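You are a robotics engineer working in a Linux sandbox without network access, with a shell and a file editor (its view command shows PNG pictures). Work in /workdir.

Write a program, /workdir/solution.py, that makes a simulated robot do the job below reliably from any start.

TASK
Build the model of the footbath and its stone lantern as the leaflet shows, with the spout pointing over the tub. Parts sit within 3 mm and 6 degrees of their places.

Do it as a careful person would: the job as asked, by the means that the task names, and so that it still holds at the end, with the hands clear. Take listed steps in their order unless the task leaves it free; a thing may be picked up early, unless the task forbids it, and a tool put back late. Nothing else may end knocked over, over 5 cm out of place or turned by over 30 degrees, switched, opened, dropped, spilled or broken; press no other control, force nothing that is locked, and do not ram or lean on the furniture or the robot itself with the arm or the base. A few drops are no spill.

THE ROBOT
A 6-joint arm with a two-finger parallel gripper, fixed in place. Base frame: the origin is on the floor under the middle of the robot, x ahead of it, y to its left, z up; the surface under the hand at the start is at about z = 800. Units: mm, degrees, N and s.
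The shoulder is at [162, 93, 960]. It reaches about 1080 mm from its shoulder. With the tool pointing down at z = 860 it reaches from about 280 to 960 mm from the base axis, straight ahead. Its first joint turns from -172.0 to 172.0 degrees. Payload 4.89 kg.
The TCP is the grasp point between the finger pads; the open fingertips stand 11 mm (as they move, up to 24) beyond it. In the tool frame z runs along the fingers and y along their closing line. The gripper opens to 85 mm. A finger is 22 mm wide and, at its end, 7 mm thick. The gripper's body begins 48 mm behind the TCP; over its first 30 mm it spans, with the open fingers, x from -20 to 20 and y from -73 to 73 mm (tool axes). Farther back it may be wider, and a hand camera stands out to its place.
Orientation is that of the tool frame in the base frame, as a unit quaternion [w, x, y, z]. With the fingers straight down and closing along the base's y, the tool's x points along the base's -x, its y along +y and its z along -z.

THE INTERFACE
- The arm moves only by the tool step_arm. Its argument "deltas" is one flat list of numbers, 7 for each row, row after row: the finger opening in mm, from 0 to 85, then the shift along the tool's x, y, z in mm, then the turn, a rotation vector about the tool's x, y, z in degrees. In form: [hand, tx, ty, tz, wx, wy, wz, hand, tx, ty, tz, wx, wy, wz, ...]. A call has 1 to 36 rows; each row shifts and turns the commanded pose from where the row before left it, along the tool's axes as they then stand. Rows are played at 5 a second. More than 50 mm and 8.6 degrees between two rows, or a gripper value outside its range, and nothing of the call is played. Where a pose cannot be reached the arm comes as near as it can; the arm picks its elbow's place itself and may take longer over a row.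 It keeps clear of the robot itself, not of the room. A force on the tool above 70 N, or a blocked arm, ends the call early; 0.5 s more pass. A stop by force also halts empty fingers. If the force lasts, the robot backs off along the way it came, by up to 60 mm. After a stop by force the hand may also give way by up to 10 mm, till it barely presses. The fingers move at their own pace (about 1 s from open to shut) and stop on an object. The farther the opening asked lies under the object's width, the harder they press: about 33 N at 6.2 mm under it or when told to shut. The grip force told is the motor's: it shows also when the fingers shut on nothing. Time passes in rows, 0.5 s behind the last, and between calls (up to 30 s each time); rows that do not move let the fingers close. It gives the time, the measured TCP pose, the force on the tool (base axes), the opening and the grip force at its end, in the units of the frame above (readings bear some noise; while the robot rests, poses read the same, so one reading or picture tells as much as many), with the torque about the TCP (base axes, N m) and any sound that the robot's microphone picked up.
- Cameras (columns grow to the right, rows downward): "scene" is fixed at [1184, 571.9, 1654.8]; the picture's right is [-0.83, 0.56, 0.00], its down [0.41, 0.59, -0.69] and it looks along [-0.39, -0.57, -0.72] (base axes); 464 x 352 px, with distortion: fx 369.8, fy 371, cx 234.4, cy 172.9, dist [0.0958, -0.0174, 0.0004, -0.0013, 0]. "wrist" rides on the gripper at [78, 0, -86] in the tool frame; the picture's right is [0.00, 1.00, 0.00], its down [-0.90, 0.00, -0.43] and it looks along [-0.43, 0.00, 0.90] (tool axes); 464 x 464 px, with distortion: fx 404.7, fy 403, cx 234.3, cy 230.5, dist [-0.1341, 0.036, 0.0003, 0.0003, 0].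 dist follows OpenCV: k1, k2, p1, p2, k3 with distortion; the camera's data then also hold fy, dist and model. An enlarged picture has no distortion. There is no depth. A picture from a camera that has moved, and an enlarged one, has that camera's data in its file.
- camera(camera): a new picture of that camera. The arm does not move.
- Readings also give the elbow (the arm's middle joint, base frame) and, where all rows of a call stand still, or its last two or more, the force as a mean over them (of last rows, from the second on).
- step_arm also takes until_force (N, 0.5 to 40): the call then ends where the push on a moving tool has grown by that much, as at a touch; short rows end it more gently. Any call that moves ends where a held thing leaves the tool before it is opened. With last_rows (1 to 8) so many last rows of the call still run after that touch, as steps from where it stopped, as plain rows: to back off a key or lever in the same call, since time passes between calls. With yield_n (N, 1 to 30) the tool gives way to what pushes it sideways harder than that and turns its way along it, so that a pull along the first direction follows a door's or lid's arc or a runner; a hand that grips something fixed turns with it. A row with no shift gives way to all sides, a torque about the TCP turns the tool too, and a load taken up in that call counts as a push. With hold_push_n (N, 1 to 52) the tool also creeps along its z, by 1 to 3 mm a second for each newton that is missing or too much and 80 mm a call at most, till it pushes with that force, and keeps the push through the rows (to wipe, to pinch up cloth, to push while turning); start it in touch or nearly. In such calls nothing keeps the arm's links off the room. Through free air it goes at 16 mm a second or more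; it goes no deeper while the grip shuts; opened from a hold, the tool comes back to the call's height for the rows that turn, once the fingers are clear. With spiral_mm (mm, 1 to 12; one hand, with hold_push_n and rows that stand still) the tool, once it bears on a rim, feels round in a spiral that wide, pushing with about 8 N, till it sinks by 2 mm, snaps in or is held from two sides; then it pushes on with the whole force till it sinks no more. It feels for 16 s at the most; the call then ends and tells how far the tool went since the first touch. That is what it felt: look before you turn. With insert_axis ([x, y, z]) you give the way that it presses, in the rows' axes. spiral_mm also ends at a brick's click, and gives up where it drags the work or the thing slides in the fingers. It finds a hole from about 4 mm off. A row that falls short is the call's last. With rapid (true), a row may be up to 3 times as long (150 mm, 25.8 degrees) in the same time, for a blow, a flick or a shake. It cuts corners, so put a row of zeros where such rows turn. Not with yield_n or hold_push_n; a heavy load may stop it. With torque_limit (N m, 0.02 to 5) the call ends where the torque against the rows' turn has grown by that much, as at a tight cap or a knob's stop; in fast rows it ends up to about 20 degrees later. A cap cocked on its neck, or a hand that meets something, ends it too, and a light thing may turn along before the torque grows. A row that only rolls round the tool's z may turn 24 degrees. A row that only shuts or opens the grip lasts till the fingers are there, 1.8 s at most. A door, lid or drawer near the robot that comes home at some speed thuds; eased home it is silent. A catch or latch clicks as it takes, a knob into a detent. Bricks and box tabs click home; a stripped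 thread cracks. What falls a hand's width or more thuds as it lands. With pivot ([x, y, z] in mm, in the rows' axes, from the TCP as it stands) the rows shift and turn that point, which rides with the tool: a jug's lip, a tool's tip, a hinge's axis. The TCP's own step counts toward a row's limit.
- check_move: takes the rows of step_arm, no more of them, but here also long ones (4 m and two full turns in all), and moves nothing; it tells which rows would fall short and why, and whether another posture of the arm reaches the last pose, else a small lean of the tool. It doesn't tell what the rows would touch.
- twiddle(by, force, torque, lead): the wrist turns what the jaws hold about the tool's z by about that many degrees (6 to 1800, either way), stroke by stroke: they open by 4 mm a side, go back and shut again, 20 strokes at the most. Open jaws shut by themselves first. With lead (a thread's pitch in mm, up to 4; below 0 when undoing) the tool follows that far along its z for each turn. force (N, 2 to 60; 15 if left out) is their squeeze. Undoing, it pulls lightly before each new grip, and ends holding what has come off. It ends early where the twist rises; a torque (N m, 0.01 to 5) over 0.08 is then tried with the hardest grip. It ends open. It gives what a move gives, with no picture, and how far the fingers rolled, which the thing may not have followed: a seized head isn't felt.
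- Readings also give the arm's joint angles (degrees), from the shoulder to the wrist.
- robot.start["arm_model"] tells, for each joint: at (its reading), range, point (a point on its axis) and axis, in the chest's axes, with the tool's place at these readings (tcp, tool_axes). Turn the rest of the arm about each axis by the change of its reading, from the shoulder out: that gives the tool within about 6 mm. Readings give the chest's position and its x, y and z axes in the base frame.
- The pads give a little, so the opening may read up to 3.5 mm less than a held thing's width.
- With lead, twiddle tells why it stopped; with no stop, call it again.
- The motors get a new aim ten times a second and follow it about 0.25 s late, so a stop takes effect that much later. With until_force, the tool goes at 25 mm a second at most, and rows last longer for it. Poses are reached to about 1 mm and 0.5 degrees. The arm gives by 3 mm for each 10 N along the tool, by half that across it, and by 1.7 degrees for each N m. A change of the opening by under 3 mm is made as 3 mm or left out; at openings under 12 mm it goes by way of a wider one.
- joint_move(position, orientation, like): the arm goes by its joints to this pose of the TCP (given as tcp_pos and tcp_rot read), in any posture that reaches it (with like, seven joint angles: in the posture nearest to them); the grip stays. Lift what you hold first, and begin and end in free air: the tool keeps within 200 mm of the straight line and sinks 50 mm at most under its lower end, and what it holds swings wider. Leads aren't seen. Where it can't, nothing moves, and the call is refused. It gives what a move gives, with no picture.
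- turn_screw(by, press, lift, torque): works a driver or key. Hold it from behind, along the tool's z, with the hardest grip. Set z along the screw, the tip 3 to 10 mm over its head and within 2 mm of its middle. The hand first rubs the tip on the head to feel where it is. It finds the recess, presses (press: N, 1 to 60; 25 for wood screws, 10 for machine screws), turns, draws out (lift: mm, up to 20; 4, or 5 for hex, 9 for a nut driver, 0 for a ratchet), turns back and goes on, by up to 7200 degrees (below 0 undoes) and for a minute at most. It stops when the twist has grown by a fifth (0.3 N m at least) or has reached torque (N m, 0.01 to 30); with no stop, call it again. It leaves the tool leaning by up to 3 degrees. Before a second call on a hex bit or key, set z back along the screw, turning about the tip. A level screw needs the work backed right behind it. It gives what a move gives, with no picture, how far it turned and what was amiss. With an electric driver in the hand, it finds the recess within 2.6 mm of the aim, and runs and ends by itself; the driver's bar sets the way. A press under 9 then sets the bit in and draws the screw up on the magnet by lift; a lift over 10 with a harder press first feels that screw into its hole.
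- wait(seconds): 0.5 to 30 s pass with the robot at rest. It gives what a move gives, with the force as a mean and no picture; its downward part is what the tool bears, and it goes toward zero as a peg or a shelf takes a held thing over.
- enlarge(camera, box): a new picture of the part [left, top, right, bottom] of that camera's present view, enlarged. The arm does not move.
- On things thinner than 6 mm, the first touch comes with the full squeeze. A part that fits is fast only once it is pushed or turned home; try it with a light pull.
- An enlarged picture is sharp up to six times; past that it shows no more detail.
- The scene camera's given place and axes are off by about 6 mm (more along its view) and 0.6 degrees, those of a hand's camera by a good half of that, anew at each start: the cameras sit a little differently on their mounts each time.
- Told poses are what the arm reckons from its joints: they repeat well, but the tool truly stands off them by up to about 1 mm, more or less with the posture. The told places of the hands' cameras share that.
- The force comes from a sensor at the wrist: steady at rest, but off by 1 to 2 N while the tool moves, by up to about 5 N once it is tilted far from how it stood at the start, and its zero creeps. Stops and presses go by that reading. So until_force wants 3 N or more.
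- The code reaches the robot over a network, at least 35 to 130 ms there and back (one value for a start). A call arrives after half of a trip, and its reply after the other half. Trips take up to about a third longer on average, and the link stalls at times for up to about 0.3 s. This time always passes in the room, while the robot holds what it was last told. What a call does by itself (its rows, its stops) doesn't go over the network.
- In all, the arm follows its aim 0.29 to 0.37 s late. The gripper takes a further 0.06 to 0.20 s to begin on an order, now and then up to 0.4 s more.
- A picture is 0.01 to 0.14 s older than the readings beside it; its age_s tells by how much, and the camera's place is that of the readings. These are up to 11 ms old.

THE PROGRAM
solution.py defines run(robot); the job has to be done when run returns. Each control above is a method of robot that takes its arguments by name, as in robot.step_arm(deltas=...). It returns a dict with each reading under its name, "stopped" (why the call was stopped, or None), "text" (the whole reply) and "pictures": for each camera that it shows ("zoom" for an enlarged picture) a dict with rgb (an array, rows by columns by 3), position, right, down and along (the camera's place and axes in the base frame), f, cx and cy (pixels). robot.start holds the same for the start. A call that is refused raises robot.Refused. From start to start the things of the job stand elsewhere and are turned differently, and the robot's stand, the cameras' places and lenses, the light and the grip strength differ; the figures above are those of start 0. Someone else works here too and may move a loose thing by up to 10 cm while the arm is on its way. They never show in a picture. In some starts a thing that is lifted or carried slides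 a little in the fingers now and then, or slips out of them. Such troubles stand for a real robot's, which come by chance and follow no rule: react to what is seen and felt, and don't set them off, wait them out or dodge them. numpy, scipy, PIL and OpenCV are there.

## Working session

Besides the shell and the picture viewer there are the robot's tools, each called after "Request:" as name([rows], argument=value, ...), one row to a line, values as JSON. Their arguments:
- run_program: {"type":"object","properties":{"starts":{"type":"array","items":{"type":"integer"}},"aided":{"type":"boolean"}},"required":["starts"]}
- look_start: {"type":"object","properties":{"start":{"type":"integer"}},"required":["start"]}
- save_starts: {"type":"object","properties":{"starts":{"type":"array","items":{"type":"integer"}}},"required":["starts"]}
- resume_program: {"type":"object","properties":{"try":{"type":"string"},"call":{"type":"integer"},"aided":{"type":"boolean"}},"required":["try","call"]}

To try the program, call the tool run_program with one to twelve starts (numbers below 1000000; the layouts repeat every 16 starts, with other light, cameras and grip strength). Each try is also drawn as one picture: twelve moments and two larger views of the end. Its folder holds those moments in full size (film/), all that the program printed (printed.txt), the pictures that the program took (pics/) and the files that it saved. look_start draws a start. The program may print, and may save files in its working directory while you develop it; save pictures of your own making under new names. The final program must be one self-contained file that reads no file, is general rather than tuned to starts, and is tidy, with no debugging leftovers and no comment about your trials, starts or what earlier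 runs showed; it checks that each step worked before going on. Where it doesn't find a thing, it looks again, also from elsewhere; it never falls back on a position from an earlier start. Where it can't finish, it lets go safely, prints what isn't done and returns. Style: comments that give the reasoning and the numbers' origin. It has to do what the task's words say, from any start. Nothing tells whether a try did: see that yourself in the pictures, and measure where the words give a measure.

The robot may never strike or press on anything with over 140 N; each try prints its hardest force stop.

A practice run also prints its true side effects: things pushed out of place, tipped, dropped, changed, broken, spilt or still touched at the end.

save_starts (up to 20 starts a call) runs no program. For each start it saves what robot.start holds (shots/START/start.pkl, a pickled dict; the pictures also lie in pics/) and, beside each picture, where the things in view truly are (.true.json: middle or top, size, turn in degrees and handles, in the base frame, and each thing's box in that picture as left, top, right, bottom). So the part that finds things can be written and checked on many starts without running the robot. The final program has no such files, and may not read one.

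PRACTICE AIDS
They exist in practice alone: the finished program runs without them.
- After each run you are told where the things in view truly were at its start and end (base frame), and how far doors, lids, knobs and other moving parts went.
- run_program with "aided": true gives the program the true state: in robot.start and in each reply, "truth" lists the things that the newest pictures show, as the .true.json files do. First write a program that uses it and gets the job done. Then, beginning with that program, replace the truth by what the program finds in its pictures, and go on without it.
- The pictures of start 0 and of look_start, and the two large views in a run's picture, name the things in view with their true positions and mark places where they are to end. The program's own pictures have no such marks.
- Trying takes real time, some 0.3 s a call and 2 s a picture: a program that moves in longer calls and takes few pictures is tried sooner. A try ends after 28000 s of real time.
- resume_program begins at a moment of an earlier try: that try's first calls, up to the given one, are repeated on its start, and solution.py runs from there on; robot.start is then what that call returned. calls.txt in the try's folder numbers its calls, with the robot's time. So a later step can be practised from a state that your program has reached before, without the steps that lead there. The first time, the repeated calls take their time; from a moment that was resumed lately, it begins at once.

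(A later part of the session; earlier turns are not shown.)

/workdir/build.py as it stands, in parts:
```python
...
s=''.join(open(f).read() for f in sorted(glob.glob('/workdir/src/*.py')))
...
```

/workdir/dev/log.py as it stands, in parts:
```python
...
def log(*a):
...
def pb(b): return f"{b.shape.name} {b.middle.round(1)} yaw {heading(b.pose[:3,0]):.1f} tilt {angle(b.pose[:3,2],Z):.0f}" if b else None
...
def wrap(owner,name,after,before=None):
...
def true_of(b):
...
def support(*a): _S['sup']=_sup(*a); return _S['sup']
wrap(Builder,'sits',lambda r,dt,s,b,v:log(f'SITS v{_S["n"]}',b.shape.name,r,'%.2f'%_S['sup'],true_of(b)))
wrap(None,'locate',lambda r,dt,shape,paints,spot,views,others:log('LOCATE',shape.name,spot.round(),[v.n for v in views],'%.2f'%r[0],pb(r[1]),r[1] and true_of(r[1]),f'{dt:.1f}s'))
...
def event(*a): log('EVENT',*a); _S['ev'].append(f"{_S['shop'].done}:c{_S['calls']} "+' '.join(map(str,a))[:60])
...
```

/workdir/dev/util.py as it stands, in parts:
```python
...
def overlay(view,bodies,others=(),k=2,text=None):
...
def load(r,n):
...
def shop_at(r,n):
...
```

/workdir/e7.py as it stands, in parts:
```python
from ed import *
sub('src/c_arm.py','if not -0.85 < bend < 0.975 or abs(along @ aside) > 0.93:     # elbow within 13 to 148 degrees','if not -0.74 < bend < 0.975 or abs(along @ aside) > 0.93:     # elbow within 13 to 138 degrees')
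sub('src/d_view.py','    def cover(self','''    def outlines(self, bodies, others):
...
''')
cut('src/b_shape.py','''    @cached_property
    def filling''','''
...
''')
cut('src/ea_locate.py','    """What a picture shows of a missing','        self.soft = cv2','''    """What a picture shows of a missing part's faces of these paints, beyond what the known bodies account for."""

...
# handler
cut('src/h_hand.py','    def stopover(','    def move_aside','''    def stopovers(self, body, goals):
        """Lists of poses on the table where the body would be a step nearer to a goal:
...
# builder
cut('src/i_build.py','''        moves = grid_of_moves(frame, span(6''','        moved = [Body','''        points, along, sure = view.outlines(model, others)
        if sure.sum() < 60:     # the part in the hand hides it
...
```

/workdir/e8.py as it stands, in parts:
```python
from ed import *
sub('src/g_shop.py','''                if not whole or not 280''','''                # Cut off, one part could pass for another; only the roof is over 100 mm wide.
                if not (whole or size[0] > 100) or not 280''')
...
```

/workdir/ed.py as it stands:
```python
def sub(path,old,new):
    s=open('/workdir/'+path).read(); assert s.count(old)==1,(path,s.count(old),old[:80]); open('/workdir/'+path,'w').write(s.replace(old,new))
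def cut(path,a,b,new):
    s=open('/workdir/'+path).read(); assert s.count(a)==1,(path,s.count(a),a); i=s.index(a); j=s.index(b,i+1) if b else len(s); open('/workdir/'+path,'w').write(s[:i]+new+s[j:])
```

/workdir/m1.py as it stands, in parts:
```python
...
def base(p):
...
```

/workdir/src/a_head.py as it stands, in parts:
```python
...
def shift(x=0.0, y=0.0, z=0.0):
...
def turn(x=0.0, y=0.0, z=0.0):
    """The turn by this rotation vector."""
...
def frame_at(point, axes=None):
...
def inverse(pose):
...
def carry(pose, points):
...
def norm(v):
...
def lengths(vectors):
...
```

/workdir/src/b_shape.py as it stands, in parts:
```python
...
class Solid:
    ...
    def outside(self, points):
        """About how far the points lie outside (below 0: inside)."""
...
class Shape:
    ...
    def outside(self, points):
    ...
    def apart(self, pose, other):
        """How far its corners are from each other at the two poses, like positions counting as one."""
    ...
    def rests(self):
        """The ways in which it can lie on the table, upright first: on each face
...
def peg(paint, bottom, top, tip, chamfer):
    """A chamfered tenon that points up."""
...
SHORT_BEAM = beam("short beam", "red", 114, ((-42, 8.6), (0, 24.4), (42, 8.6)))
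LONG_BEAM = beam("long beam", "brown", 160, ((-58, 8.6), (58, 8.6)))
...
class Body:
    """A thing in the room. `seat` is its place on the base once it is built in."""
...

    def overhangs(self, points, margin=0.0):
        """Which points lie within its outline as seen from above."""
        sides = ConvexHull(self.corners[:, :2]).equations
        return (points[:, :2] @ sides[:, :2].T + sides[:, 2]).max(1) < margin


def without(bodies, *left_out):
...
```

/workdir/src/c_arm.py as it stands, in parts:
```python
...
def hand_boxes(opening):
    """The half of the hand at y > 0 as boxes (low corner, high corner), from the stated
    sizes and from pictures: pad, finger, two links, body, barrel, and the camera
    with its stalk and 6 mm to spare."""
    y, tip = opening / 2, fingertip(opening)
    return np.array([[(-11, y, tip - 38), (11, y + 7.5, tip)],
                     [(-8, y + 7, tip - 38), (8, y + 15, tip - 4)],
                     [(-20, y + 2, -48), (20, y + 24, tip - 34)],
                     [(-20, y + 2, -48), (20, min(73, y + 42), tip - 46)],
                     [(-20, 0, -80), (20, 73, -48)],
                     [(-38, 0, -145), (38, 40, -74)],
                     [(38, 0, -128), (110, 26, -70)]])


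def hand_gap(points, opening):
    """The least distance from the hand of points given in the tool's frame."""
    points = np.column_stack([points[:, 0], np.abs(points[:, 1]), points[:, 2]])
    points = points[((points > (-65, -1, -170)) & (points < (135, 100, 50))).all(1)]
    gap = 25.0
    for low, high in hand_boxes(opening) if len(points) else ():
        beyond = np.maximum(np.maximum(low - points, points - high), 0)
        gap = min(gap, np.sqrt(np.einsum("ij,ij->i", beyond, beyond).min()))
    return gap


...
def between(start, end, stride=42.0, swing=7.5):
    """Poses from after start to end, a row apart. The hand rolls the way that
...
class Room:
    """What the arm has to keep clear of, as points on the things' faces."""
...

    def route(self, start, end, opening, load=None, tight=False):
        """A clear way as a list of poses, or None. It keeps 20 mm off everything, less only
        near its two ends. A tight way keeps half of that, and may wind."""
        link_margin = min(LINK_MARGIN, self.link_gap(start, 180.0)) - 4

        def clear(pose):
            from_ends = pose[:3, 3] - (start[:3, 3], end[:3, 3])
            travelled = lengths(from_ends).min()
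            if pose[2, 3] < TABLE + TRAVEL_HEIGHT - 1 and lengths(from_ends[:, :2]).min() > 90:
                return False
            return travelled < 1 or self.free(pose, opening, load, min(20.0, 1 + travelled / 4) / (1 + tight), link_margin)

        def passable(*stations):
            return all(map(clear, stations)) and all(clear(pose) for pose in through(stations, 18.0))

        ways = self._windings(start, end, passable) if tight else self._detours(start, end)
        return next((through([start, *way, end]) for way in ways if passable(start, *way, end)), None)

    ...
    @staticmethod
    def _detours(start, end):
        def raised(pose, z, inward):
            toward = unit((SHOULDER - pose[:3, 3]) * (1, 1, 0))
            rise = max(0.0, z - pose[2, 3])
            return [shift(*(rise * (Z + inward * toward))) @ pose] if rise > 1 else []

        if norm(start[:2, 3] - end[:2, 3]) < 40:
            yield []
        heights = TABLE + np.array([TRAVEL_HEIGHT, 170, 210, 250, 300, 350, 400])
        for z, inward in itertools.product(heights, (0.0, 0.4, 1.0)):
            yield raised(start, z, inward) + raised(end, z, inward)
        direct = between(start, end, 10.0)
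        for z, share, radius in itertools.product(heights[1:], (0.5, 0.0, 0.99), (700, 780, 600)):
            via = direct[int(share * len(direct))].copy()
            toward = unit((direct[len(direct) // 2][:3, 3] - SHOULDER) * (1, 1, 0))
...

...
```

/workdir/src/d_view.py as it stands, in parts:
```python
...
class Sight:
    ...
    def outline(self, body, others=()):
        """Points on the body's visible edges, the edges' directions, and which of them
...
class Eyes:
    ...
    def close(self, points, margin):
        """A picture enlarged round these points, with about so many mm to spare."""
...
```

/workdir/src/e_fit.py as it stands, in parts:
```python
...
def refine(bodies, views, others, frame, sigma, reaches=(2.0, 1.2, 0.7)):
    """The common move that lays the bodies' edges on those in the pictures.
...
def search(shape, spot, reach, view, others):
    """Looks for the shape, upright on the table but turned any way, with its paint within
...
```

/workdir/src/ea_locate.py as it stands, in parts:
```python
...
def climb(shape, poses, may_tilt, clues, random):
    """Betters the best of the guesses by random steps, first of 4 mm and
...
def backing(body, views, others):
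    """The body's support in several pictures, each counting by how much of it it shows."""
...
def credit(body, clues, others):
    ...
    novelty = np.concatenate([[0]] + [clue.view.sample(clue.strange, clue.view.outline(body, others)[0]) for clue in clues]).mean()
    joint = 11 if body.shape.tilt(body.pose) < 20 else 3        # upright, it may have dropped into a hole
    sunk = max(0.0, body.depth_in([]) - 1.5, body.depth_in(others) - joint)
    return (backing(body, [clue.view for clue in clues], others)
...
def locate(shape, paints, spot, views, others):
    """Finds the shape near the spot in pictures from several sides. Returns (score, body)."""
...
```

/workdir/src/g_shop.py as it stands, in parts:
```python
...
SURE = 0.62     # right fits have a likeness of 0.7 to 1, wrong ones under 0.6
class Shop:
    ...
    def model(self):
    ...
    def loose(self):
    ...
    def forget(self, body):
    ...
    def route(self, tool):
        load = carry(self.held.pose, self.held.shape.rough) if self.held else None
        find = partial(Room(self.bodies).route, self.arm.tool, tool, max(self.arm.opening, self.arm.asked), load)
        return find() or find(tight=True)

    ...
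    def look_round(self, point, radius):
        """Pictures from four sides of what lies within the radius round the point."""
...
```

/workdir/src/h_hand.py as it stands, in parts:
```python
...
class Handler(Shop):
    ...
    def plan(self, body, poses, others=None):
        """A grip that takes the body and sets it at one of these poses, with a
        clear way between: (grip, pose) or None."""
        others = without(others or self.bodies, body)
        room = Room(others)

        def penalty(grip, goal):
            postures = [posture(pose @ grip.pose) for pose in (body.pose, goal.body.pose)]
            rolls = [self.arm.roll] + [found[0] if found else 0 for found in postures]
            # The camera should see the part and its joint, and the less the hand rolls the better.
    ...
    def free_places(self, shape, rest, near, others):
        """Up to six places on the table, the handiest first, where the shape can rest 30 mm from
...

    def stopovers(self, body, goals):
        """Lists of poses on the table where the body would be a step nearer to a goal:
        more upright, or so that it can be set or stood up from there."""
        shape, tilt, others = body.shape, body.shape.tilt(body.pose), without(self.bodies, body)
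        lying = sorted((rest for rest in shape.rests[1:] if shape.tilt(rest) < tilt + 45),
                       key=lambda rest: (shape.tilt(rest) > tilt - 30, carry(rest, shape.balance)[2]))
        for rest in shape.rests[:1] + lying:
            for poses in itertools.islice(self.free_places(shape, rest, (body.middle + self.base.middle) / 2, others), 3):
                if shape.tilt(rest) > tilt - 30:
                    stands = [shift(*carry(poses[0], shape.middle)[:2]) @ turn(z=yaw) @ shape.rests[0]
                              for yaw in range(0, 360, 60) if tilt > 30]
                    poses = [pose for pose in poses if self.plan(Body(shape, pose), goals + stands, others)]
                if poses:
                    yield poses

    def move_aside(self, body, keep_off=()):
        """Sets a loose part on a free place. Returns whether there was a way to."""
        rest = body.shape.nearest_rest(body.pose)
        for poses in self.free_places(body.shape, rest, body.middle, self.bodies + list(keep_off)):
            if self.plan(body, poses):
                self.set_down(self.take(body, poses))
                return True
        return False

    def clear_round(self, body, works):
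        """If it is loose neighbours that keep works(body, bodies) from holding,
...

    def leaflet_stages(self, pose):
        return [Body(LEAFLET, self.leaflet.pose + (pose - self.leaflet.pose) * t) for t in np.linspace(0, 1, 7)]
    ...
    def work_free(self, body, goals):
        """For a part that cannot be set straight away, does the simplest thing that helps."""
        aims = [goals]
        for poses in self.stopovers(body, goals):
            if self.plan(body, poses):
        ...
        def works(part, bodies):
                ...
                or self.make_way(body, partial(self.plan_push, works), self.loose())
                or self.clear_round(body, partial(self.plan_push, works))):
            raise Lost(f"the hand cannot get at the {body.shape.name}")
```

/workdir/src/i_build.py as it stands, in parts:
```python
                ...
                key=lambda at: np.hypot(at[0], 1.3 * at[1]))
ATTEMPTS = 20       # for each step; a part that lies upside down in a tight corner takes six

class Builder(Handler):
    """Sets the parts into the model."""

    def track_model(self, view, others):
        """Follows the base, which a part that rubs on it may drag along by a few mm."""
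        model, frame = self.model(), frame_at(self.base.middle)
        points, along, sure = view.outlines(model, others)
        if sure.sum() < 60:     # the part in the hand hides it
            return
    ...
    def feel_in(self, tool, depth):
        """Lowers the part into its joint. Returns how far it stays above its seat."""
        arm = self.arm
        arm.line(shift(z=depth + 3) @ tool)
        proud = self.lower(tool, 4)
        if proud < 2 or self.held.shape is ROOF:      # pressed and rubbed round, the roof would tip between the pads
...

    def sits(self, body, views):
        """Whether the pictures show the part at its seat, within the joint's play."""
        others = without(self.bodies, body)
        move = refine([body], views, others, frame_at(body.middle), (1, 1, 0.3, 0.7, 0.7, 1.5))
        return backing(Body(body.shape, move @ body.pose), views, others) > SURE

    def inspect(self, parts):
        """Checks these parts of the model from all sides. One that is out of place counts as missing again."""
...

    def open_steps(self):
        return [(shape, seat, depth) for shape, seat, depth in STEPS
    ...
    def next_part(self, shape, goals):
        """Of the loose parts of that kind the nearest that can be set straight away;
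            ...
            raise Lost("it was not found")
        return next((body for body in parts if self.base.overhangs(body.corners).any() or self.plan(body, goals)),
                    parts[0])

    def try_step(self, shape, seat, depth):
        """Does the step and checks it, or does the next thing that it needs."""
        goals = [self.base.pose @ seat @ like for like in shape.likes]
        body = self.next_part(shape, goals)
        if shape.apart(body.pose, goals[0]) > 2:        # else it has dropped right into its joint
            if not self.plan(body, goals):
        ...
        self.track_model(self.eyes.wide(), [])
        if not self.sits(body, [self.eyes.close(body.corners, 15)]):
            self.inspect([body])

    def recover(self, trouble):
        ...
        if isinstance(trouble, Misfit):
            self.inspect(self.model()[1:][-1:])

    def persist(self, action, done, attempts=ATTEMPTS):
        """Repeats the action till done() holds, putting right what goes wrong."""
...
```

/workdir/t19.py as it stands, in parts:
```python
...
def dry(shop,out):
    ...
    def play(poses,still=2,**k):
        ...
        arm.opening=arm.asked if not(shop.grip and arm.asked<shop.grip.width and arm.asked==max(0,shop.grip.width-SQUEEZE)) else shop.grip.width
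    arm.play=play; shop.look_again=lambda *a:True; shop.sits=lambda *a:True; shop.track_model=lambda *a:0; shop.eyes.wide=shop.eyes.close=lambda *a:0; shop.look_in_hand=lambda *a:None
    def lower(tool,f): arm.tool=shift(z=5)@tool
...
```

Request:
run_program(starts=[205,207])

```text
start 205: the program ran to its end; ended at 753 s after 438 calls; force stops 0; side effects: none; picture: runs/036_start205/film.png
truly, at the start (base frame, mm): model tub middle [909.0, 115.0, 808.0], turned 86.0 degrees; model bench middle [897.0, -185.0, 813.0], turned -2.0 degrees; model bench middle [620.0, -41.0, 813.0], turned 106.0 degrees; model post middle [744.0, -435.0, 855.0], turned 92.0 degrees; model post middle [742.0, -385.0, 855.0], turned 92.0 degrees; model post middle [740.0, -335.0, 855.0], turned 92.0 degrees; model post middle [738.0, -285.0, 855.0], turned 92.0 degrees; bamboo spout middle [723.0, -524.0, 820.0], turned 120.0 degrees; short beam middle [816.0, 149.0, 805.0], turned 87.0 degrees; white gable middle [788.0, -408.0, 833.0], turned 92.0 degrees; short beam middle [870.0, -40.0, 805.0], turned -88.0 degrees; white gable middle [784.0, -308.0, 833.0], turned 92.0 degrees; long beam middle [772.0, 379.0, 805.0], turned 90.0 degrees; long beam middle [881.0, 360.0, 805.0], turned 55.0 degrees; long beam middle [805.0, 335.0, 805.0], turned 90.0 degrees; model roof middle [625.0, 343.0, 827.0], turned 100.0 degrees
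truly, at the end (base frame, mm): model tub middle [726.0, -62.0, 820.0], turned 90.0 degrees; model bench middle [760.0, -62.0, 825.0], turned 90.0 degrees; model bench middle [692.0, -62.0, 825.0], turned 90.0 degrees; model post middle [767.0, -120.0, 855.0], turned 90.0 degrees; model post middle [768.0, -4.0, 855.0], turned 90.0 degrees; model post middle [683.0, -4.0, 855.0], turned 90.0 degrees; short beam middle [726.0, -4.0, 885.0], turned 180.0 degrees; long beam middle [684.0, -62.0, 896.0], turned 90.0 degrees; model roof middle [726.0, -62.0, 920.0], turned 90.0 degrees; steam vent middle [725.0, -62.0, 956.0], turned -90.0 degrees; stone pillar middle [770.0, 50.0, 831.0], turned 90.0 degrees; stone light box middle [770.0, 50.0, 859.0], turned -90.0 degrees; stone hat middle [769.0, 51.0, 879.0], turned 90.0 degrees; model base middle [726.0, -40.0, 809.0], turned 90.0 degrees; leaflet middle [488.0, -68.0, 933.0], turned 91.0 degrees
The footbath and its lantern are built.

start 207: the program ran to its end; ended at 787 s after 455 calls; force stops 0; side effects: none; picture: runs/036_start207/film.png
truly, at the start (base frame, mm): model tub middle [768.0, -486.0, 808.0], turned -121.0 degrees; model bench middle [366.0, -549.0, 813.0], turned 104.0 degrees; model bench middle [485.0, -391.0, 813.0], turned -138.0 degrees; model post middle [727.0, -365.0, 855.0], turned -134.0 degrees; model post middle [692.0, -400.0, 855.0], turned -134.0 degrees; model post middle [657.0, -436.0, 855.0], turned -134.0 degrees; model post middle [622.0, -472.0, 855.0], turned -134.0 degrees; bamboo spout middle [559.0, -299.0, 820.0], turned 98.0 degrees; short beam middle [404.0, -605.0, 805.0], turned 36.0 degrees; white gable middle [677.0, -351.0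, 833.0], turned -134.0 degrees; short beam middle [302.0, -795.0, 805.0], turned -132.0 degrees; white gable middle [607.0, -422.0, 833.0], turned -134.0 degrees; long beam middle [39.0, -852.0, 805.0], turned 24.0 degrees; long beam middle [233.0, -745.0, 805.0], turned -136.0 degrees; long beam middle [200.0, -834.0, 805.0], turned -136.0 degrees; model roof middle [291.0, -998.0, 827.0], turned -2.0 degrees
truly, at the end (base frame, mm): model tub middle [520.0, -646.0, 820.0], turned -135.0 degrees; model bench middle [496.0, -622.0, 825.0], turned -136.0 degrees; model post middle [532.0, -575.0, 855.0], turned -135.0 degrees; model post middle [450.0, -657.0, 855.0], turned -135.0 degrees; model post middle [591.0, -634.0, 855.0], turned -135.0 degrees; bamboo spout middle [549.0, -617.0, 828.0], turned -135.0 degrees; short beam middle [562.0, -605.0, 885.0], turned -45.0 degrees; long beam middle [551.0, -675.0, 896.0], turned -135.0 degrees; model roof middle [521.0, -646.0, 920.0], turned 45.0 degrees; steam vent middle [521.0, -647.0, 956.0], turned 45.0 degrees; stone pillar middle [410.0, -693.0, 831.0], turned -45.0 degrees; stone light box middle [411.0, -693.0, 859.0], turned -135.0 degrees; stone hat middle [410.0, -693.0, 879.0], turned -45.0 degrees; model base middle [505.0, -661.0, 809.0], turned -135.0 degrees; leaflet middle [657.0, -840.0, 933.0], turned -132.0 degrees; parts holder middle [642.0, -387.0, 809.0], turned -134.0 degrees
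The footbath and its lantern are built.
```

View /workdir/runs/036_start207/film.png

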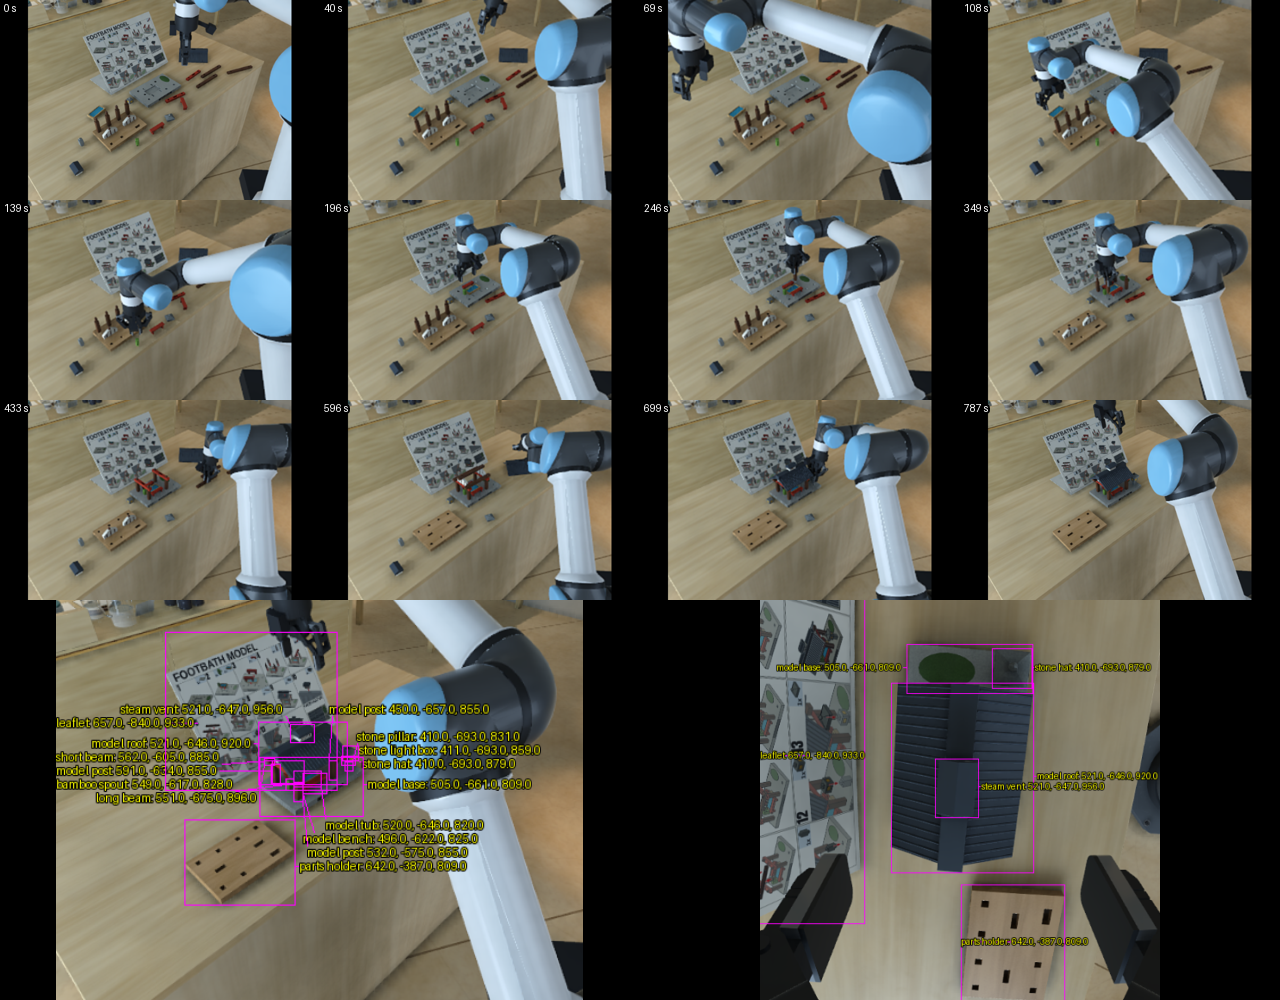

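```bash
cd /workdir; cat dev/util.py; cat seg.py
```

```text
import glob,pickle,json,time,sys
for _f in sorted(glob.glob('/workdir/src/*.py')): exec(compile(open(_f).read(),_f,'exec'))
sys.path.insert(0,'/workdir')
from mont import mont
NAMES={'model tub':TUB,'model bench':BENCH,'model post':POST,'bamboo spout':SPOUT,'short beam':SHORT_BEAM,'long beam':LONG_BEAM,'white gable':GABLE,'model roof':ROOF,'steam vent':VENT,'stone pillar':PILLAR,'stone light box':LIGHT_BOX,'stone hat':HAT}
SHAPES={s.name:s for s in KIT+[BASE,RACK,LEAFLET]}
def truebody(t):
    s=NAMES[t['name']]; return Body(s,shift(*t['centre'][:2],t['foot_top_z'][0])@turn(z=t['yaw'])@shift(-s.middle[0],0,0))
def truth(s): return [truebody(t) for t in json.load(open(f'/workdir/shots/{s%16}/pics/000_scene.true.json'))['things']]
def overlay(view,bodies,others=(),k=2,text=None):
    o=cv2.resize(np.clip(view.rgb*(125/np.median(view.rgb)).clip(1,1.8),0,255).astype(np.uint8),None,fx=k,fy=k,interpolation=cv2.INTER_CUBIC)
    for b in bodies:
        p,a,sure=view.outline(b,[x for x in list(bodies)+list(others) if x is not b])
        for q,s in zip(view.project(p),sure): cv2.circle(o,tuple(np.round(q*k+(k-1)/2).astype(int)),k,(0,255,0) if s else (255,0,255),-1)
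    if text: cv2.putText(o,text,(4,16*k),0,0.55*k,(255,255,0),k)
    return o
np.set_printoptions(precision=2,suppress=True,linewidth=200)
def mk(t):
    b=Body(SHAPES[t[0]],t[1]); b.seat=t[2] if len(t)>2 else None; return b
def rundir(r): return sorted(glob.glob(f'/workdir/runs/{r}*'))[-1] if not glob.glob(f'/workdir/runs/{r}') else f'/workdir/runs/{r}'
def load(r,n):
    d=pickle.load(open(f'{rundir(r)}/v/{n}.pkl','rb'))
    if type(d) is tuple:
        p,mount,corr,op,tint,bodies,held,tr=d; d=dict(p=p,vtool=camera_pose(p)@inverse(mount),mount=mount@corr,opening=op,tint=tint,bodies=bodies,held=held,truth=tr)
    p=d['p']; p['rgb']=cv2.imdecode(p['rgb'],1); v=View(p,d['vtool'],d['mount'],d['opening'],d['tint']); v.n=n; v.truth=d['truth']; v.opening=d['opening']; v.d=d
    v.bodies=[mk(t) for t in d['bodies']]; v.held=d['held'] and Body(SHAPES[d['held'][0]],v.tool@d['held'][1]); return v
_L=open('/workdir/dev/log.py').read(); import copy; SH=SHAPES; exec(_L[_L.index('def set_state'):_L.index('def restore')]); exec(_L[_L.index('def pb('):_L.index('class Rec')])
def shop_at(r,n):
    d=pickle.load(open(f'{rundir(r)}/v/{n}.pkl','rb'))
    class R: start=pickle.load(open('/workdir/shots/0/start.pkl','rb'))
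    shop=Builder(R); set_state(shop,d); shop.arm.tool,shop.arm.roll,shop.arm.opening=d['tool'],d['roll'],d['opening']; return shop
def p6(p): return np.r_[p[:3,3],rotvec(p)]
def paintmap(v): 
    m=(np.dstack([v.paint(['brown','red']),v.paint(['white','green','yellow']),v.paint(['slate','stone','water'])])*255).astype(np.uint8)
    c=v.cover(v.bodies,True); m[c]=m[c]//3+60; return m
# seg.py run from to [pattern] [width] [count]
import re,sys
a=sys.argv+[None]*3; pat=a[4] or '.'; n=0
for l in open(f'/workdir/runs/{a[1]}/log.txt'):
    m=re.match(r'\[ *\d+ c(\d+) t\d+\](.*)',l)
    if m and int(a[2])<=int(m[1])<=int(a[3]) and re.search(pat,m[2]) and n<int(a[6] or 25): n+=1; print(m[1],re.sub(' +',' ',m[2])[:int(a[5] or 150)])
```

```bash
cd /workdir && cat > t27.py <<'E'
import re,glob,pickle,numpy as np
np.set_printoptions(precision=0,suppress=True)
rows=[]
for d in sorted(glob.glob('runs/02[89]*')+glob.glob('runs/033*')):
    try: L=open(d+'/log.txt').read().split('\n')
    except: continue
    st=pickle.load(open(sorted(glob.glob(d+'/v/c*.pkl'))[0],'rb')); B=[b[1] for b in st['bodies'] if b[0]=='base'][0]
    for i,l in enumerate(L):
        m=re.search(r'DEVDROP (.*) \[(.*)\]',l)
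        if not m: continue
        p=np.array(m[2].split(),float); end=None
        for k in L[i+1:]:
            if 'DEVDROP' in k or 'took' in k: break
            q=re.search(r'LOCATE .*\] (\d\.\d\d) [a-z ]* \[(.*?)\] yaw \S+ tilt (\d+)',k)
            if q and float(q[1])>0.62: end=(np.linalg.inv(B)@np.r_[np.array(q[2].split(),float),1])[:3]; tilt=q[3]; break
        rows.append((p[2],m[1],p[:2],end if end is None else (round(np.linalg.norm((end-p)[:2])),round(end[2]),tilt)))
for r in sorted(rows,key=lambda r:r[0]): print(round(r[0]),*r[1:],end=' | ')
E
python3 t27.py; echo; grep -h "left the tool" runs/03[02]*/log.txt | sed 's/.*tcp/tcp/' | cut -c1-40
```

```text
tcp [769.   43.1 948. ] F [ 0.6 -1.2 -0.
tcp [ 789.5 -298.5  881.6] F [-0.2  0.2 
tcp [862.2 451.5 868.8] F [-0.2 -1.6  0.
tcp [ 709.3 -194.3 1003.6] F [-0.1  0.2 
tcp [ 772.1 -212.7  875.2] F [-0.5  0.3 
tcp [676.  -11.8 886.3] F [ 0.64  0.11 -
tcp [ 547.  -220.4  879.1] F [-0.1 -0.4 Traceback (most recent call last):
  File "/workdir/t27.py", line 7, in <module>
    st=pickle.load(open(sorted(glob.glob(d+'/v/c*.pkl'))[0],'rb')); B=[b[1] for b in st['bodies'] if b[0]=='base'][0]
                        ~~~~~~~~~~~~~~~~~~~~~~~~~~~~~~~~^^^
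IndexError: list index out of range
```

```bash
cd /workdir && sed -i "s|    st=pickle.load(open(sorted(glob.glob(d+'/v/c\*.pkl'))\[0\],'rb'))|    if not glob.glob(d+'/v/c*.pkl'): continue\n    st=pickle.load(open(sorted(glob.glob(d+'/v/c*.pkl'))[0],'rb'))|" t27.py && python3 t27.py
```

```text
95 tub [-1. -0.] None | 103 long beam [ 284. -199.] (4, 6, '0') | 105 bench [ 22. 104.] (35, 13, '179') | 105 bench [-62. 110.] (17, 8, '90') | 106 tub [  13. -144.] None | 112 tub [ -1. -19.] None | 129 post [-168.   -3.] (63, 7, '90') | 129 bench [ 0. 34.] (2, 25, '33') | 130 tub [-57. -40.] (2, 27, '0') | 130 long beam [ 430. -169.] (1, 5, '0') | 130 spout [-99.  19.] (75, 7, '90') | 130 short beam [ 251. -140.] (21, 5, '0') | 130 tub [ 152. -157.] (28, 9, '0') | 130 bench [135.  50.] (75, 13, '0') | 130 post [-93. -33.] (44, 8, '90') | 130 tub [ 177. -183.] (2, 9, '0') | 130 bench [  -6. -158.] (21, 13, '180') | 130 post [-168.   -2.] (49, 8, '90') | 130 post [-136.  -37.] (32, 47, '1') | 130 tub [-69. -47.] (5, 27, '0') | 130 post [-138.  -36.] (50, 8, '90') | 131 tub [ -4. -26.] (263, 7, '179') | 131 tub [-111.  -75.] (9, 8, '0') | 131 bench [129. -71.] (88, 8, '90') | 134 long beam [303. -66.] (66, 8, '90') | 135 short beam [  84. -162.] (4, 5, '0') | 137 stone pillar [117. -43.] (4, 31, '2') | 141 short beam [-21. -98.] (16, 17, '16') | 143 gable [-279.  -62.] (160, 6, '90') | 144 roof [284.  33.] (6, 26, '0') | 148 short beam [106. -27.] (16, 24, '180') | 151 long beam [199. -96.] (85, 8, '90') | 159 long beam [113. -68.] (3, 24, '0') | 165 long beam [37. 28.] (54, 62, '30') | 168 gable [-107.  -44.] (126, 6, '90') | 169 post [20. 29.] (155, 7, '90') | 169 spout [-408.  -50.] (26, 33, '90') | 169 gable [-192.  -83.] (4, 25, '0') | 169 gable [-58.   0.] (0, 107, '0') | 169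 gable [-175.  -46.] (29, 6, '90') | 170 long beam [191. -34.] (8, 80, '90') | 170 post [-23.  25.] (70, 44, '90') | 170 light box [ 34. -88.] (115, 12, '90') | 171 spout [-134.   -0.] (34, 20, '2') | 171 short beam [-58.   1.] (1, 86, '1') | 184 long beam [ 76. -26.] (127, 15, '6') | 210 roof [276.  79.] (14, 26, '0') | 211 gable [141.   4.] (29, 14, '65') | 211 stone pillar [-201. -205.] None | 218 steam vent [-31. -17.] None | 249 stone hat [112. -46.] (3, 80, '0') | 250 stone pillar [ 43. -30.] (162, 8, '90') | 252 light box [ 60. -25.] (211, 13, '90') | 253 stone hat [ 37. -25.] None | 350 roof [437. 283.] (16, 27, '0') | 
```

```bash
cd /workdir && cat > e1.py <<'E'
from ed import sub,cut
# A: lug
sub('src/c_arm.py','''sizes and from pictures: pad, finger, two links, body, barrel, and the camera
    with its stalk and 6 mm to spare."""''','''sizes and from pictures: pad, finger, two links, body, barrel, the lug
    behind it, and the camera with its stalk and 6 mm to spare."""''')
sub('src/c_arm.py','''                     [(38, 0, -128), (110, 26, -70)]])''','''                     [(-60, 0, -126), (-38, 22, -78)],
                     [(38, 0, -128), (110, 26, -70)]])''')
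sub('src/c_arm.py','(points > (-65, -1, -170))','(points > (-85, -1, -170))')
# F
sub('src/ea_locate.py','''    joint = 11 if body.shape.tilt(body.pose) < 20 else 3        # upright, it may have dropped into a hole
''','''    # Upright, it may have dropped into a hole, or a beam over a peg.
    joint = 3 if body.shape.tilt(body.pose) > 20 else 4.5 if body.shape in (SHORT_BEAM, LONG_BEAM) else 11
''')
# E
sub('src/c_arm.py','''    def route(self, start, end, opening, load=None, tight=False):
        """A clear way as a list of poses, or None. It keeps 20 mm off everything, less only
        near its two ends. A tight way keeps half of that, and may wind."""''','''    def route(self, start, end, opening, load=None, bypass=(), tight=False):
        """A clear way as a list of poses, or None. It keeps 20 mm off everything, less only near its
        two ends; a tight way keeps half of that, and may wind. It goes over the points
        of the bypass, or the last of them, where that spares it a climb."""''')
sub('src/c_arm.py','self._detours(start, end)\n','self._detours(start, end, bypass)\n')
sub('src/c_arm.py','''    def _detours(start, end):
''','''    def _detours(start, end, bypass):
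        """Yields plain ways, the low and short ones first."""
''')
sub('src/c_arm.py','''        for z, inward in itertools.product(heights, (0.0, 0.4, 1.0)):
            yield raised(start, z, inward) + raised(end, z, inward)
        direct = between(start, end, 10.0)
''','''        direct, options = between(start, end, 10.0), []
        for z, first in itertools.product(heights, range(len(bypass) + 1)):
            spots = np.array([start[:3, 3], *bypass[first:], end[:3, 3]])[:, :2]
            gone = np.cumsum(lengths(np.diff(spots, axis=0)) + 1)
            options.append((gone[-1] + 2.5 * z, z, [frame_at((*spot, z), direct[int(far / gone[-1] * len(direct))])
                                                    for spot, far in zip(spots[1:-1], gone)]))
        for (_, z, vias), inward in itertools.product(sorted(options, key=lambda option: option[0]), (0.0, 0.4, 1.0)):
            yield raised(start, z, inward) + vias + raised(end, z, inward)
''')
sub('src/g_shop.py','''        load = carry(self.held.pose, self.held.shape.rough) if self.held else None
        find = partial(Room(self.bodies).route, self.arm.tool, tool, max(self.arm.opening, self.arm.asked), load)
''','''        find = partial(Room(self.bodies).route, self.arm.tool, tool, max(self.arm.opening, self.arm.asked))
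        if self.held:
            # A part is carried low and 60 mm beside the eaves rather than high over the roof.
            bypass = carry(self.base.pose, [(-110, -125, 0), (110, -125, 0)])
            find = partial(find, carry(self.held.pose, self.held.shape.rough), bypass)
''')
# D: pinned
sub('src/b_shape.py','''    def overhangs(self, points, margin=0.0):''','''    def pinned(self, others):
        """Whether it would run into any of the others if lifted straight up."""
        points = carry(self.pose, self.shape.skin)
        for other in others:
            under = points[other.overhangs(points)]
            under = under[other.shape.outside(carry(inverse(other.pose), under)) > -1]     # tenons are inside already
            lifted = (under[:, None] + np.arange(4, 60, 4)[:, None] * Z).reshape(-1, 3)
            if (other.shape.outside(carry(inverse(other.pose), lifted)) < -1.8).any():
                return True
        return False

    def overhangs(self, points, margin=0.0):''')
sub('src/h_hand.py','''        others = without(others or self.bodies, body)
        room = Room(others)

        def penalty''','''        others = without(others or self.bodies, body)
        if body.pinned(others):
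            return None
        room = Room(others)

        def penalty''')
# B
cut('src/h_hand.py','    def stopovers(','    def move_aside(','''    def stopovers(self, body, goals):
        """Lists of poses on the table where the body would be a step nearer to a goal:
        more upright, or so that it can be set or stood up from there."""
        shape, tilt, others = body.shape, body.shape.tilt(body.pose), without(self.bodies, body)
        taken = cKDTree(Room(others).rough[:, :2])

        def stands(pose):
            """Its upright poses on the very spot where it lies."""
            spot = carry(pose, shape.middle)
            poses = [shift(*spot[:2]) @ turn(z=yaw) @ shape.rests[0] for yaw in range(0, 360, 30)
                     if tilt > 30 and self.table.overhangs(spot[None])[0]]
            return [pose for pose in poses if taken.query(carry(pose, shape.rough)[:, :2])[0].min() > 10]

        yield stands(body.pose)
        lying = sorted((rest for rest in shape.rests[1:] if shape.tilt(rest) < tilt + 45),
                       key=lambda rest: (shape.tilt(rest) > tilt - 30, carry(rest, shape.balance)[2]))
        for rest in shape.rests[:1] + lying:
            for poses in itertools.islice(self.free_places(shape, rest, (body.middle + self.base.middle) / 2, others), 3):
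                if shape.tilt(rest) > tilt - 30:
                    poses = [pose for pose in poses if self.plan(Body(shape, pose), goals + stands(pose)[::2], others)]
                yield poses

''')
sub('src/h_hand.py','for poses in self.stopovers(body, goals):','for poses in filter(None, self.stopovers(body, goals)):')
sub('src/h_hand.py','''    def leaflet_stages(self, pose):''','''    def unbuild(self, body, works):
        """If it is the model that keeps works(body, bodies) from holding, takes off
        the latest of its parts that comes off. Returns whether it did."""
        built = self.model()[1:]
        return works(body, without(self.bodies, *built)) and any(map(self.move_aside, reversed(built)))

    def leaflet_stages(self, pose):''')
sub('src/h_hand.py','''                or self.clear_round(body, partial(self.plan_push, works))):''','''                or self.clear_round(body, partial(self.plan_push, works))
                or self.unbuild(body, works)):''')
E
python3 e1.py && python3 build.py && cat t26.py | head -30
```

```text
built 2177 lines
exec(open('dev/util.py').read()); import re,os,collections
R=collections.defaultdict(list)
for d in sorted(glob.glob('runs/033_*')+glob.glob('runs/029_start13')):
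    run=os.path.basename(d); k=0
    for l in open(d+'/log.txt'):
        m=re.search(r'LOCATE ([a-z ]+) \[(.*?)\] \[(.*?)\] (\S+)',l)
        if not m: continue
        ns=eval('['+m[3]+']'); spot=np.array(m[2].split(),float); B=pickle.load(open(f'{d}/v/{ns[0]}.pkl','rb'))['bodies'][0][1]
        if norm((spot-B[:3,3])[:2])>115 or k>4: continue
        k+=1; V=[load(run,n) for n in ns]; bodies=V[-1].bodies
        for b in bodies:
            if b.seat is None: continue
            o=without(bodies,b); mv=refine([b],V,o,frame_at(b.middle),(1,1,.3,.7,.7,1.5)); c=Body(b.shape,mv@b.pose)
            n=sum(v.outline(c,o)[2].sum() for v in V); R[b.shape.name].append((round(backing(c,V,o),2),int(n),run[9:],ns[0]))
for k,v in R.items(): print(k,len(v),*[f'{a}/{n}@{r}:{i}' for a,n,r,i in sorted(v)[:7]])
```

```bash
cd /workdir && cat > e2.py <<'E'
from ed import sub,cut
sub('src/h_hand.py','''        yield stands(body.pose)
        lying''','''        lying''')
sub('src/h_hand.py','''                yield poses

    def move_aside''','''                yield poses
            if rest is shape.rests[0]:
                yield stands(body.pose)

    def move_aside''')
sub('src/h_hand.py','"""Sets a loose part on a free place. Returns','"""Sets a part on a free place. Returns')
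sub('src/i_build.py','''ATTEMPTS = 20       # for each step; a part that lies upside down in a tight corner takes six''',
'''ATTEMPTS = 36       # for each step: enough to take a dozen parts off and on again to get at a fallen one''')
sub('src/i_build.py','''    """Sets the parts into the model."""

''','''    """Sets the parts into the model."""

    def __init__(self, robot):
        super().__init__(robot)
        self.shaken = False     # whether something may have hit the model since it was last looked over

''')
cut('src/i_build.py','    def inspect(','    def open_steps(','''    def look_over(self, point):
        views = self.look_round(point, 70)
        for view in views:
            self.track_model(view, [])
        return views

    def inspect(self, body):
        """Checks a part on top of the model from all sides. Out of place, it counts as missing again."""
        if not self.sits(body, self.look_over(body.middle)) and body is not self.base:
            self.forget(body)

    def inspect_all(self):
        """Checks the whole model. Much of it is hidden or in shade, so a part counts
        as loose again only if it is plainly seen beside its seat."""
        views = self.look_over(self.base.middle + 30 * Z)
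        for body in self.model()[1:]:
            others = without(self.bodies, body)
            if sum(view.outline(body, others)[2].sum() > 20 for view in views) > 1 and not self.sits(body, views):
                score, seen = locate(body.shape, body.shape.paints, body.middle, views, others)
                if score > SURE and body.shape.apart(seen.pose, body.pose) > 3:
                    body.pose, body.seat = seen.pose, None
        self.shaken = False

    def goals(self, shape, seat):
        return [self.base.pose @ seat @ like for like in shape.likes]

    def on_base(self, body):
        return self.base.overhangs(carry(body.pose, body.shape.rough)).any()

''')
sub('src/i_build.py','''        return next((body for body in parts if self.base.overhangs(body.corners).any() or self.plan(body, goals)),
                    parts[0])''','''        return next((body for body in parts if self.on_base(body) or self.plan(body, goals)), parts[0])''')
sub('src/i_build.py','''        goals = [self.base.pose @ seat @ like for like in shape.likes]
        body = self.next_part(shape, goals)
''','''        goals = self.goals(shape, seat)
        body = self.next_part(shape, goals)
        for stray in filter(self.on_base, without(self.loose(), body)):
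            self.work_free(stray, self.goals(*next(step[:2] for step in self.open_steps() if step[0] is stray.shape)))
            return
''')
sub('src/i_build.py','''            self.inspect([body])
''','''            self.inspect(body)
        if self.shaken:
            self.inspect_all()
''')
sub('src/i_build.py','''        arm = self.arm
        if isinstance(trouble, Dropped):''','''        arm = self.arm
        self.shaken |= isinstance(trouble, (Dropped, Bumped))
        if isinstance(trouble, Dropped):''')
sub('src/i_build.py','self.inspect(self.model()[1:][-1:])','self.inspect(self.model()[-1])')
E
python3 e2.py && python3 build.py
cat > t28.py <<'E'
# inspect_all on recorded look_round views: false alarms and the true case
exec(open('dev/util.py').read()); import re,os
for d in sorted(glob.glob('runs/'+sys.argv[1])):
    run=os.path.basename(d); k=0; out=[]
    for l in open(d+'/log.txt'):
        m=re.search(r'LOCATE ([a-z ]+) \[(.*?)\] \[(.*?)\] (\S+)',l)
        if not m or float(m[4])<.62: continue
        ns=eval('['+m[3]+']'); spot=np.array(m[2].split(),float); B=pickle.load(open(f'{d}/v/{ns[0]}.pkl','rb'))['bodies'][0][1]
        if norm((spot-B[:3,3])[:2])>125 or k>5: continue
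        k+=1; V=[load(run,n) for n in ns]
        try: shop=shop_at(run,ns[-1]+1)
        except FileNotFoundError: continue
        shop.look_round=lambda *a:V; loc=locate; calls=[]
        def locate2(*a):
            r=loc(*a); calls.append(f'{a[0].name} {r[0]:.2f} d{norm(r[1].middle-a[2]):.0f}'); return r
        globals()['locate']=locate2
        built=shop.model()[1:]; shop.inspect_all(); globals()['locate']=loc
        out.append(f'v{ns[0]}/{len(built)}: '+','.join(calls)+''.join(' OUT '+pb(b) for b in built if b.seat is None))
    print(run,*out,sep=' | ',flush=True)
E
export OMP_NUM_THREADS=1 OPENBLAS_NUM_THREADS=1; (timeout 550 python3 t28.py '033_start1[23]*' > o1.txt 2>&1 &  timeout 550 python3 t28.py '033_start14*' > o2.txt 2>&1; wait); cat o1.txt o2.txt
```

```text
built 2207 lines
033_start129
033_start130
033_start133 | v171/14: 
033_start136
033_start139
033_start140 | v110/8: bench 0.71 d4 OUT bench [703.9 -61.7 825.5] yaw -90.3 tilt 25
033_start141 | v210/9:  | v289/17: 
033_start142 | v53/2:  | v148/10: tub 0.13 d28,post 0.54 d73
```

```bash
cd /workdir && export OMP_NUM_THREADS=1 OPENBLAS_NUM_THREADS=1; cat > t29.py <<'E'
exec(open('dev/util.py').read())
for run,n in (('033_start140',110),('033_start142',148)):
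    V=[load(run,k) for k in range(n,n+4)]; shop=shop_at(run,n+4)
    for v in V: shop.track_model(v,[])
    for b in shop.model()[1:]:
        o=without(shop.bodies,b); mv=refine([b],V,o,frame_at(b.middle),(1,1,.3,.7,.7,1.5)); c=Body(b.shape,mv@b.pose)
        print(b.shape.name,'%.2f'%backing(c,V,o),[int(v.outline(c,o)[2].sum()) for v in V],end='; ')
    print()
cv2.imwrite('view/a.png',np.hstack([overlay(v,shop.model(),k=1) for v in V[:3]])[...,::-1])
E
python3 t29.py
```

```text
tub 0.82 [81, 104, 105, 64]; spout 0.82 [66, 51, 52, 38]; bench 0.97 [60, 45, 49, 54]; bench 0.40 [64, 64, 64, 64]; post 0.92 [9, 0, 3, 80]; post 0.90 [66, 40, 61, 84]; post 0.92 [52, 58, 84, 81]; post 0.94 [81, 84, 77, 83]; 
tub 0.62 [87, 84, 60, 64]; spout 0.66 [58, 65, 31, 31]; bench 0.77 [64, 64, 52, 41]; bench 0.75 [64, 64, 41, 41]; post 0.72 [17, 54, 39, 39]; post 0.88 [55, 48, 52, 45]; post 0.61 [11, 0, 37, 31]; post 0.96 [49, 47, 54, 49]; short beam 0.94 [114, 114, 116, 116]; short beam 0.92 [88, 55, 21, 18]; 
```

View /workdir/view/a.png

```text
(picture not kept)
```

```bash
cd /workdir && cat > e3.py <<'E'
from ed import sub,cut
sub('src/i_build.py','''    def sits(self, body, views):
        """Whether the pictures show the part at its seat, within the joint's play."""''','''    def seating(self, body, views):
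        """How well the pictures show the part at its seat, within the joint's play, from 0 to 1."""''')
sub('src/i_build.py','views, others) > SURE\n\n    def look_over','views, others)\n\n    def look_over')
sub('src/i_build.py','if not self.sits(body, self.look_over(body.middle)) and','if self.seating(body, self.look_over(body.middle)) < SURE and')
sub('src/i_build.py','''            others = without(self.bodies, body)
            if sum(view.outline(body, others)[2].sum() > 20 for view in views) > 1 and not self.sits(body, views):''','''            others, seating = without(self.bodies, body), self.seating(body, views)
            if seating < SURE and sum(view.outline(body, others)[2].sum() > 20 for view in views) > 1:''')
sub('src/i_build.py','if score > SURE and body.shape.apart(seen','if score > max(SURE, seating + 0.2) and body.shape.apart(seen')
sub('src/i_build.py','if not self.sits(body, [self.eyes.close(body.corners, 15)]):','if self.seating(body, [self.eyes.close(body.corners, 15)]) < SURE:')
sub('dev/log.py',"""wrap(Builder,'sits',lambda r,dt,s,b,v:log(f'SITS v{_S["n"]}',b.shape.name,r,'%.2f'%_S['sup'],true_of(b)))""","""wrap(Builder,'seating',lambda r,dt,s,b,v:log(f'SITS v{_S["n"]}',b.shape.name,r>SURE or r==0 and len(v)>1,'%.2f'%r,true_of(b)))
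wrap(Handler,'unbuild',lambda r,dt,s,b,g:event('unbuild',r,pb(b)))
wrap(Builder,'inspect_all',lambda r,dt,s:_S['d0']!=s.done and event('knocked out',_S['d0']-s.done),lambda s:_S.__setitem__('d0',s.done))""")
sub('t19.py',"shop.sits=lambda *a:True;","shop.seating=lambda *a:1;")
E
python3 e3.py; python3 build.py; export OMP_NUM_THREADS=1 OPENBLAS_NUM_THREADS=1
cat > t30.py <<'E'
# kinematic dry run from a recorded state: t30.py run state
import sys; A=sys.argv[1:]; sys.argv=sys.argv[:1]
exec(open('t19.py').read())
shop=shop_at(*A[:2]); out=[]; dry(shop,out); shop.survey=lambda:None; T=time.time(); n0=shop.done
try: shop.persist(lambda: shop.try_step(*shop.open_steps()[0]), lambda: shop.done>n0)
except Trouble as e: out.append(f'FAIL {shop.done} {e!r}')
print(A,'%.0fs'%(time.time()-T),' | '.join(out)[:1000],flush=True)
E
python3 seg.py 033_start142 405 430 'STEP|LOCATE|EVENT|took' 120 6; python3 seg.py 033_start129 195 230 'STEP|LOCATE|EVENT|took' 120 6
(timeout 500 python3 t30.py 033_start129 c204 > o1.txt 2>&1 & timeout 500 python3 t30.py 033_start142 152 > o2.txt 2>&1; wait); cat o1.txt o2.txt
```

```text
built 2207 lines
415  LOCATE long beam [ 611. -110. 818.] [182, 183, 184, 185] 0.88 long beam [619.9 -80.3 860. ] yaw -110.4 tilt 151 TRUE of
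415  EVENT shove False long beam [619.9 -80.3 860. ] yaw -110.4 tilt 151
197  took; opening 70.0 held vs grip [-0.11 0. 0.66 0. -0.32 -0. ]
197  EVENT park bench [761. 229.4 807.9] yaw -30.0 tilt 90
204  STEP 3 bench
211  took; opening 70.0 held vs grip [-0.56 0. 0.34 -0. -0. 0. ]
211  EVENT park bench [801.1 129.5 807.9] yaw -60.0 tilt 90
218  STEP 3 bench
['033_start129', 'c204'] 5s 3:park bench [761.4 229.3 812.5] yaw 30.0 tilt 0
Traceback (most recent call last):
  File "/workdir/t30.py", line 5, in <module>
    try: shop.persist(lambda: shop.try_step(*shop.open_steps()[0]), lambda: shop.done>n0)
         ~~~~~~~~~~~~^^^^^^^^^^^^^^^^^^^^^^^^^^^^^^^^^^^^^^^^^^^^^^^^^^^^^^^^^^^^^^^^^^^^
  File "/workdir/src/i_build.py", line 171, in persist
    action()
    ~~~~~~^^
  File "/workdir/t30.py", line 5, in <lambda>
    try: shop.persist(lambda: shop.try_step(*shop.open_steps()[0]), lambda: shop.done>n0)
                              ~~~~~~~~~~~~~^^^^^^^^^^^^^^^^^^^^^^^
  File "/workdir/src/i_build.py", line 128, in try_step
    body = self.next_part(shape, goals)
  File "/workdir/src/i_build.py", line 118, in next_part
    self.seek(shape)
    ~~~~~~~~~^^^^^^^
  File "/workdir/src/g_shop.py", line 140, in seek
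    if not self.sweep(self.last_seen.get(shape, self.centre), notice, found):
           ~~~~~~~~~~^^^^^^^^^^^^^^^^^^^^^^^^^^^^^^^^^^^^^^^^^^^^^^^^^^^^^^^
  File "/workdir/src/g_shop.py", line 115, in sweep
    notice(view)
    ~~~~~~^^^^^^
  File "/workdir/src/g_shop.py", line 127, in notice
    patches = blobs(view, Clues(shape, paints, view, self.bodies).votes > 0.5)
                          ~~~~~^^^^^^^^^^^^^^^^^^^^^^^^^^^^^^^^^^
  File "/workdir/src/ea_locate.py", line 10, in __init__
    blind = distance_from(view.cover([body for body in known if body.shape is LEAFLET], fingers=True)) < 5
                          ^^^^^^^^^^
AttributeError: 'int' object has no attribute 'cover'
```

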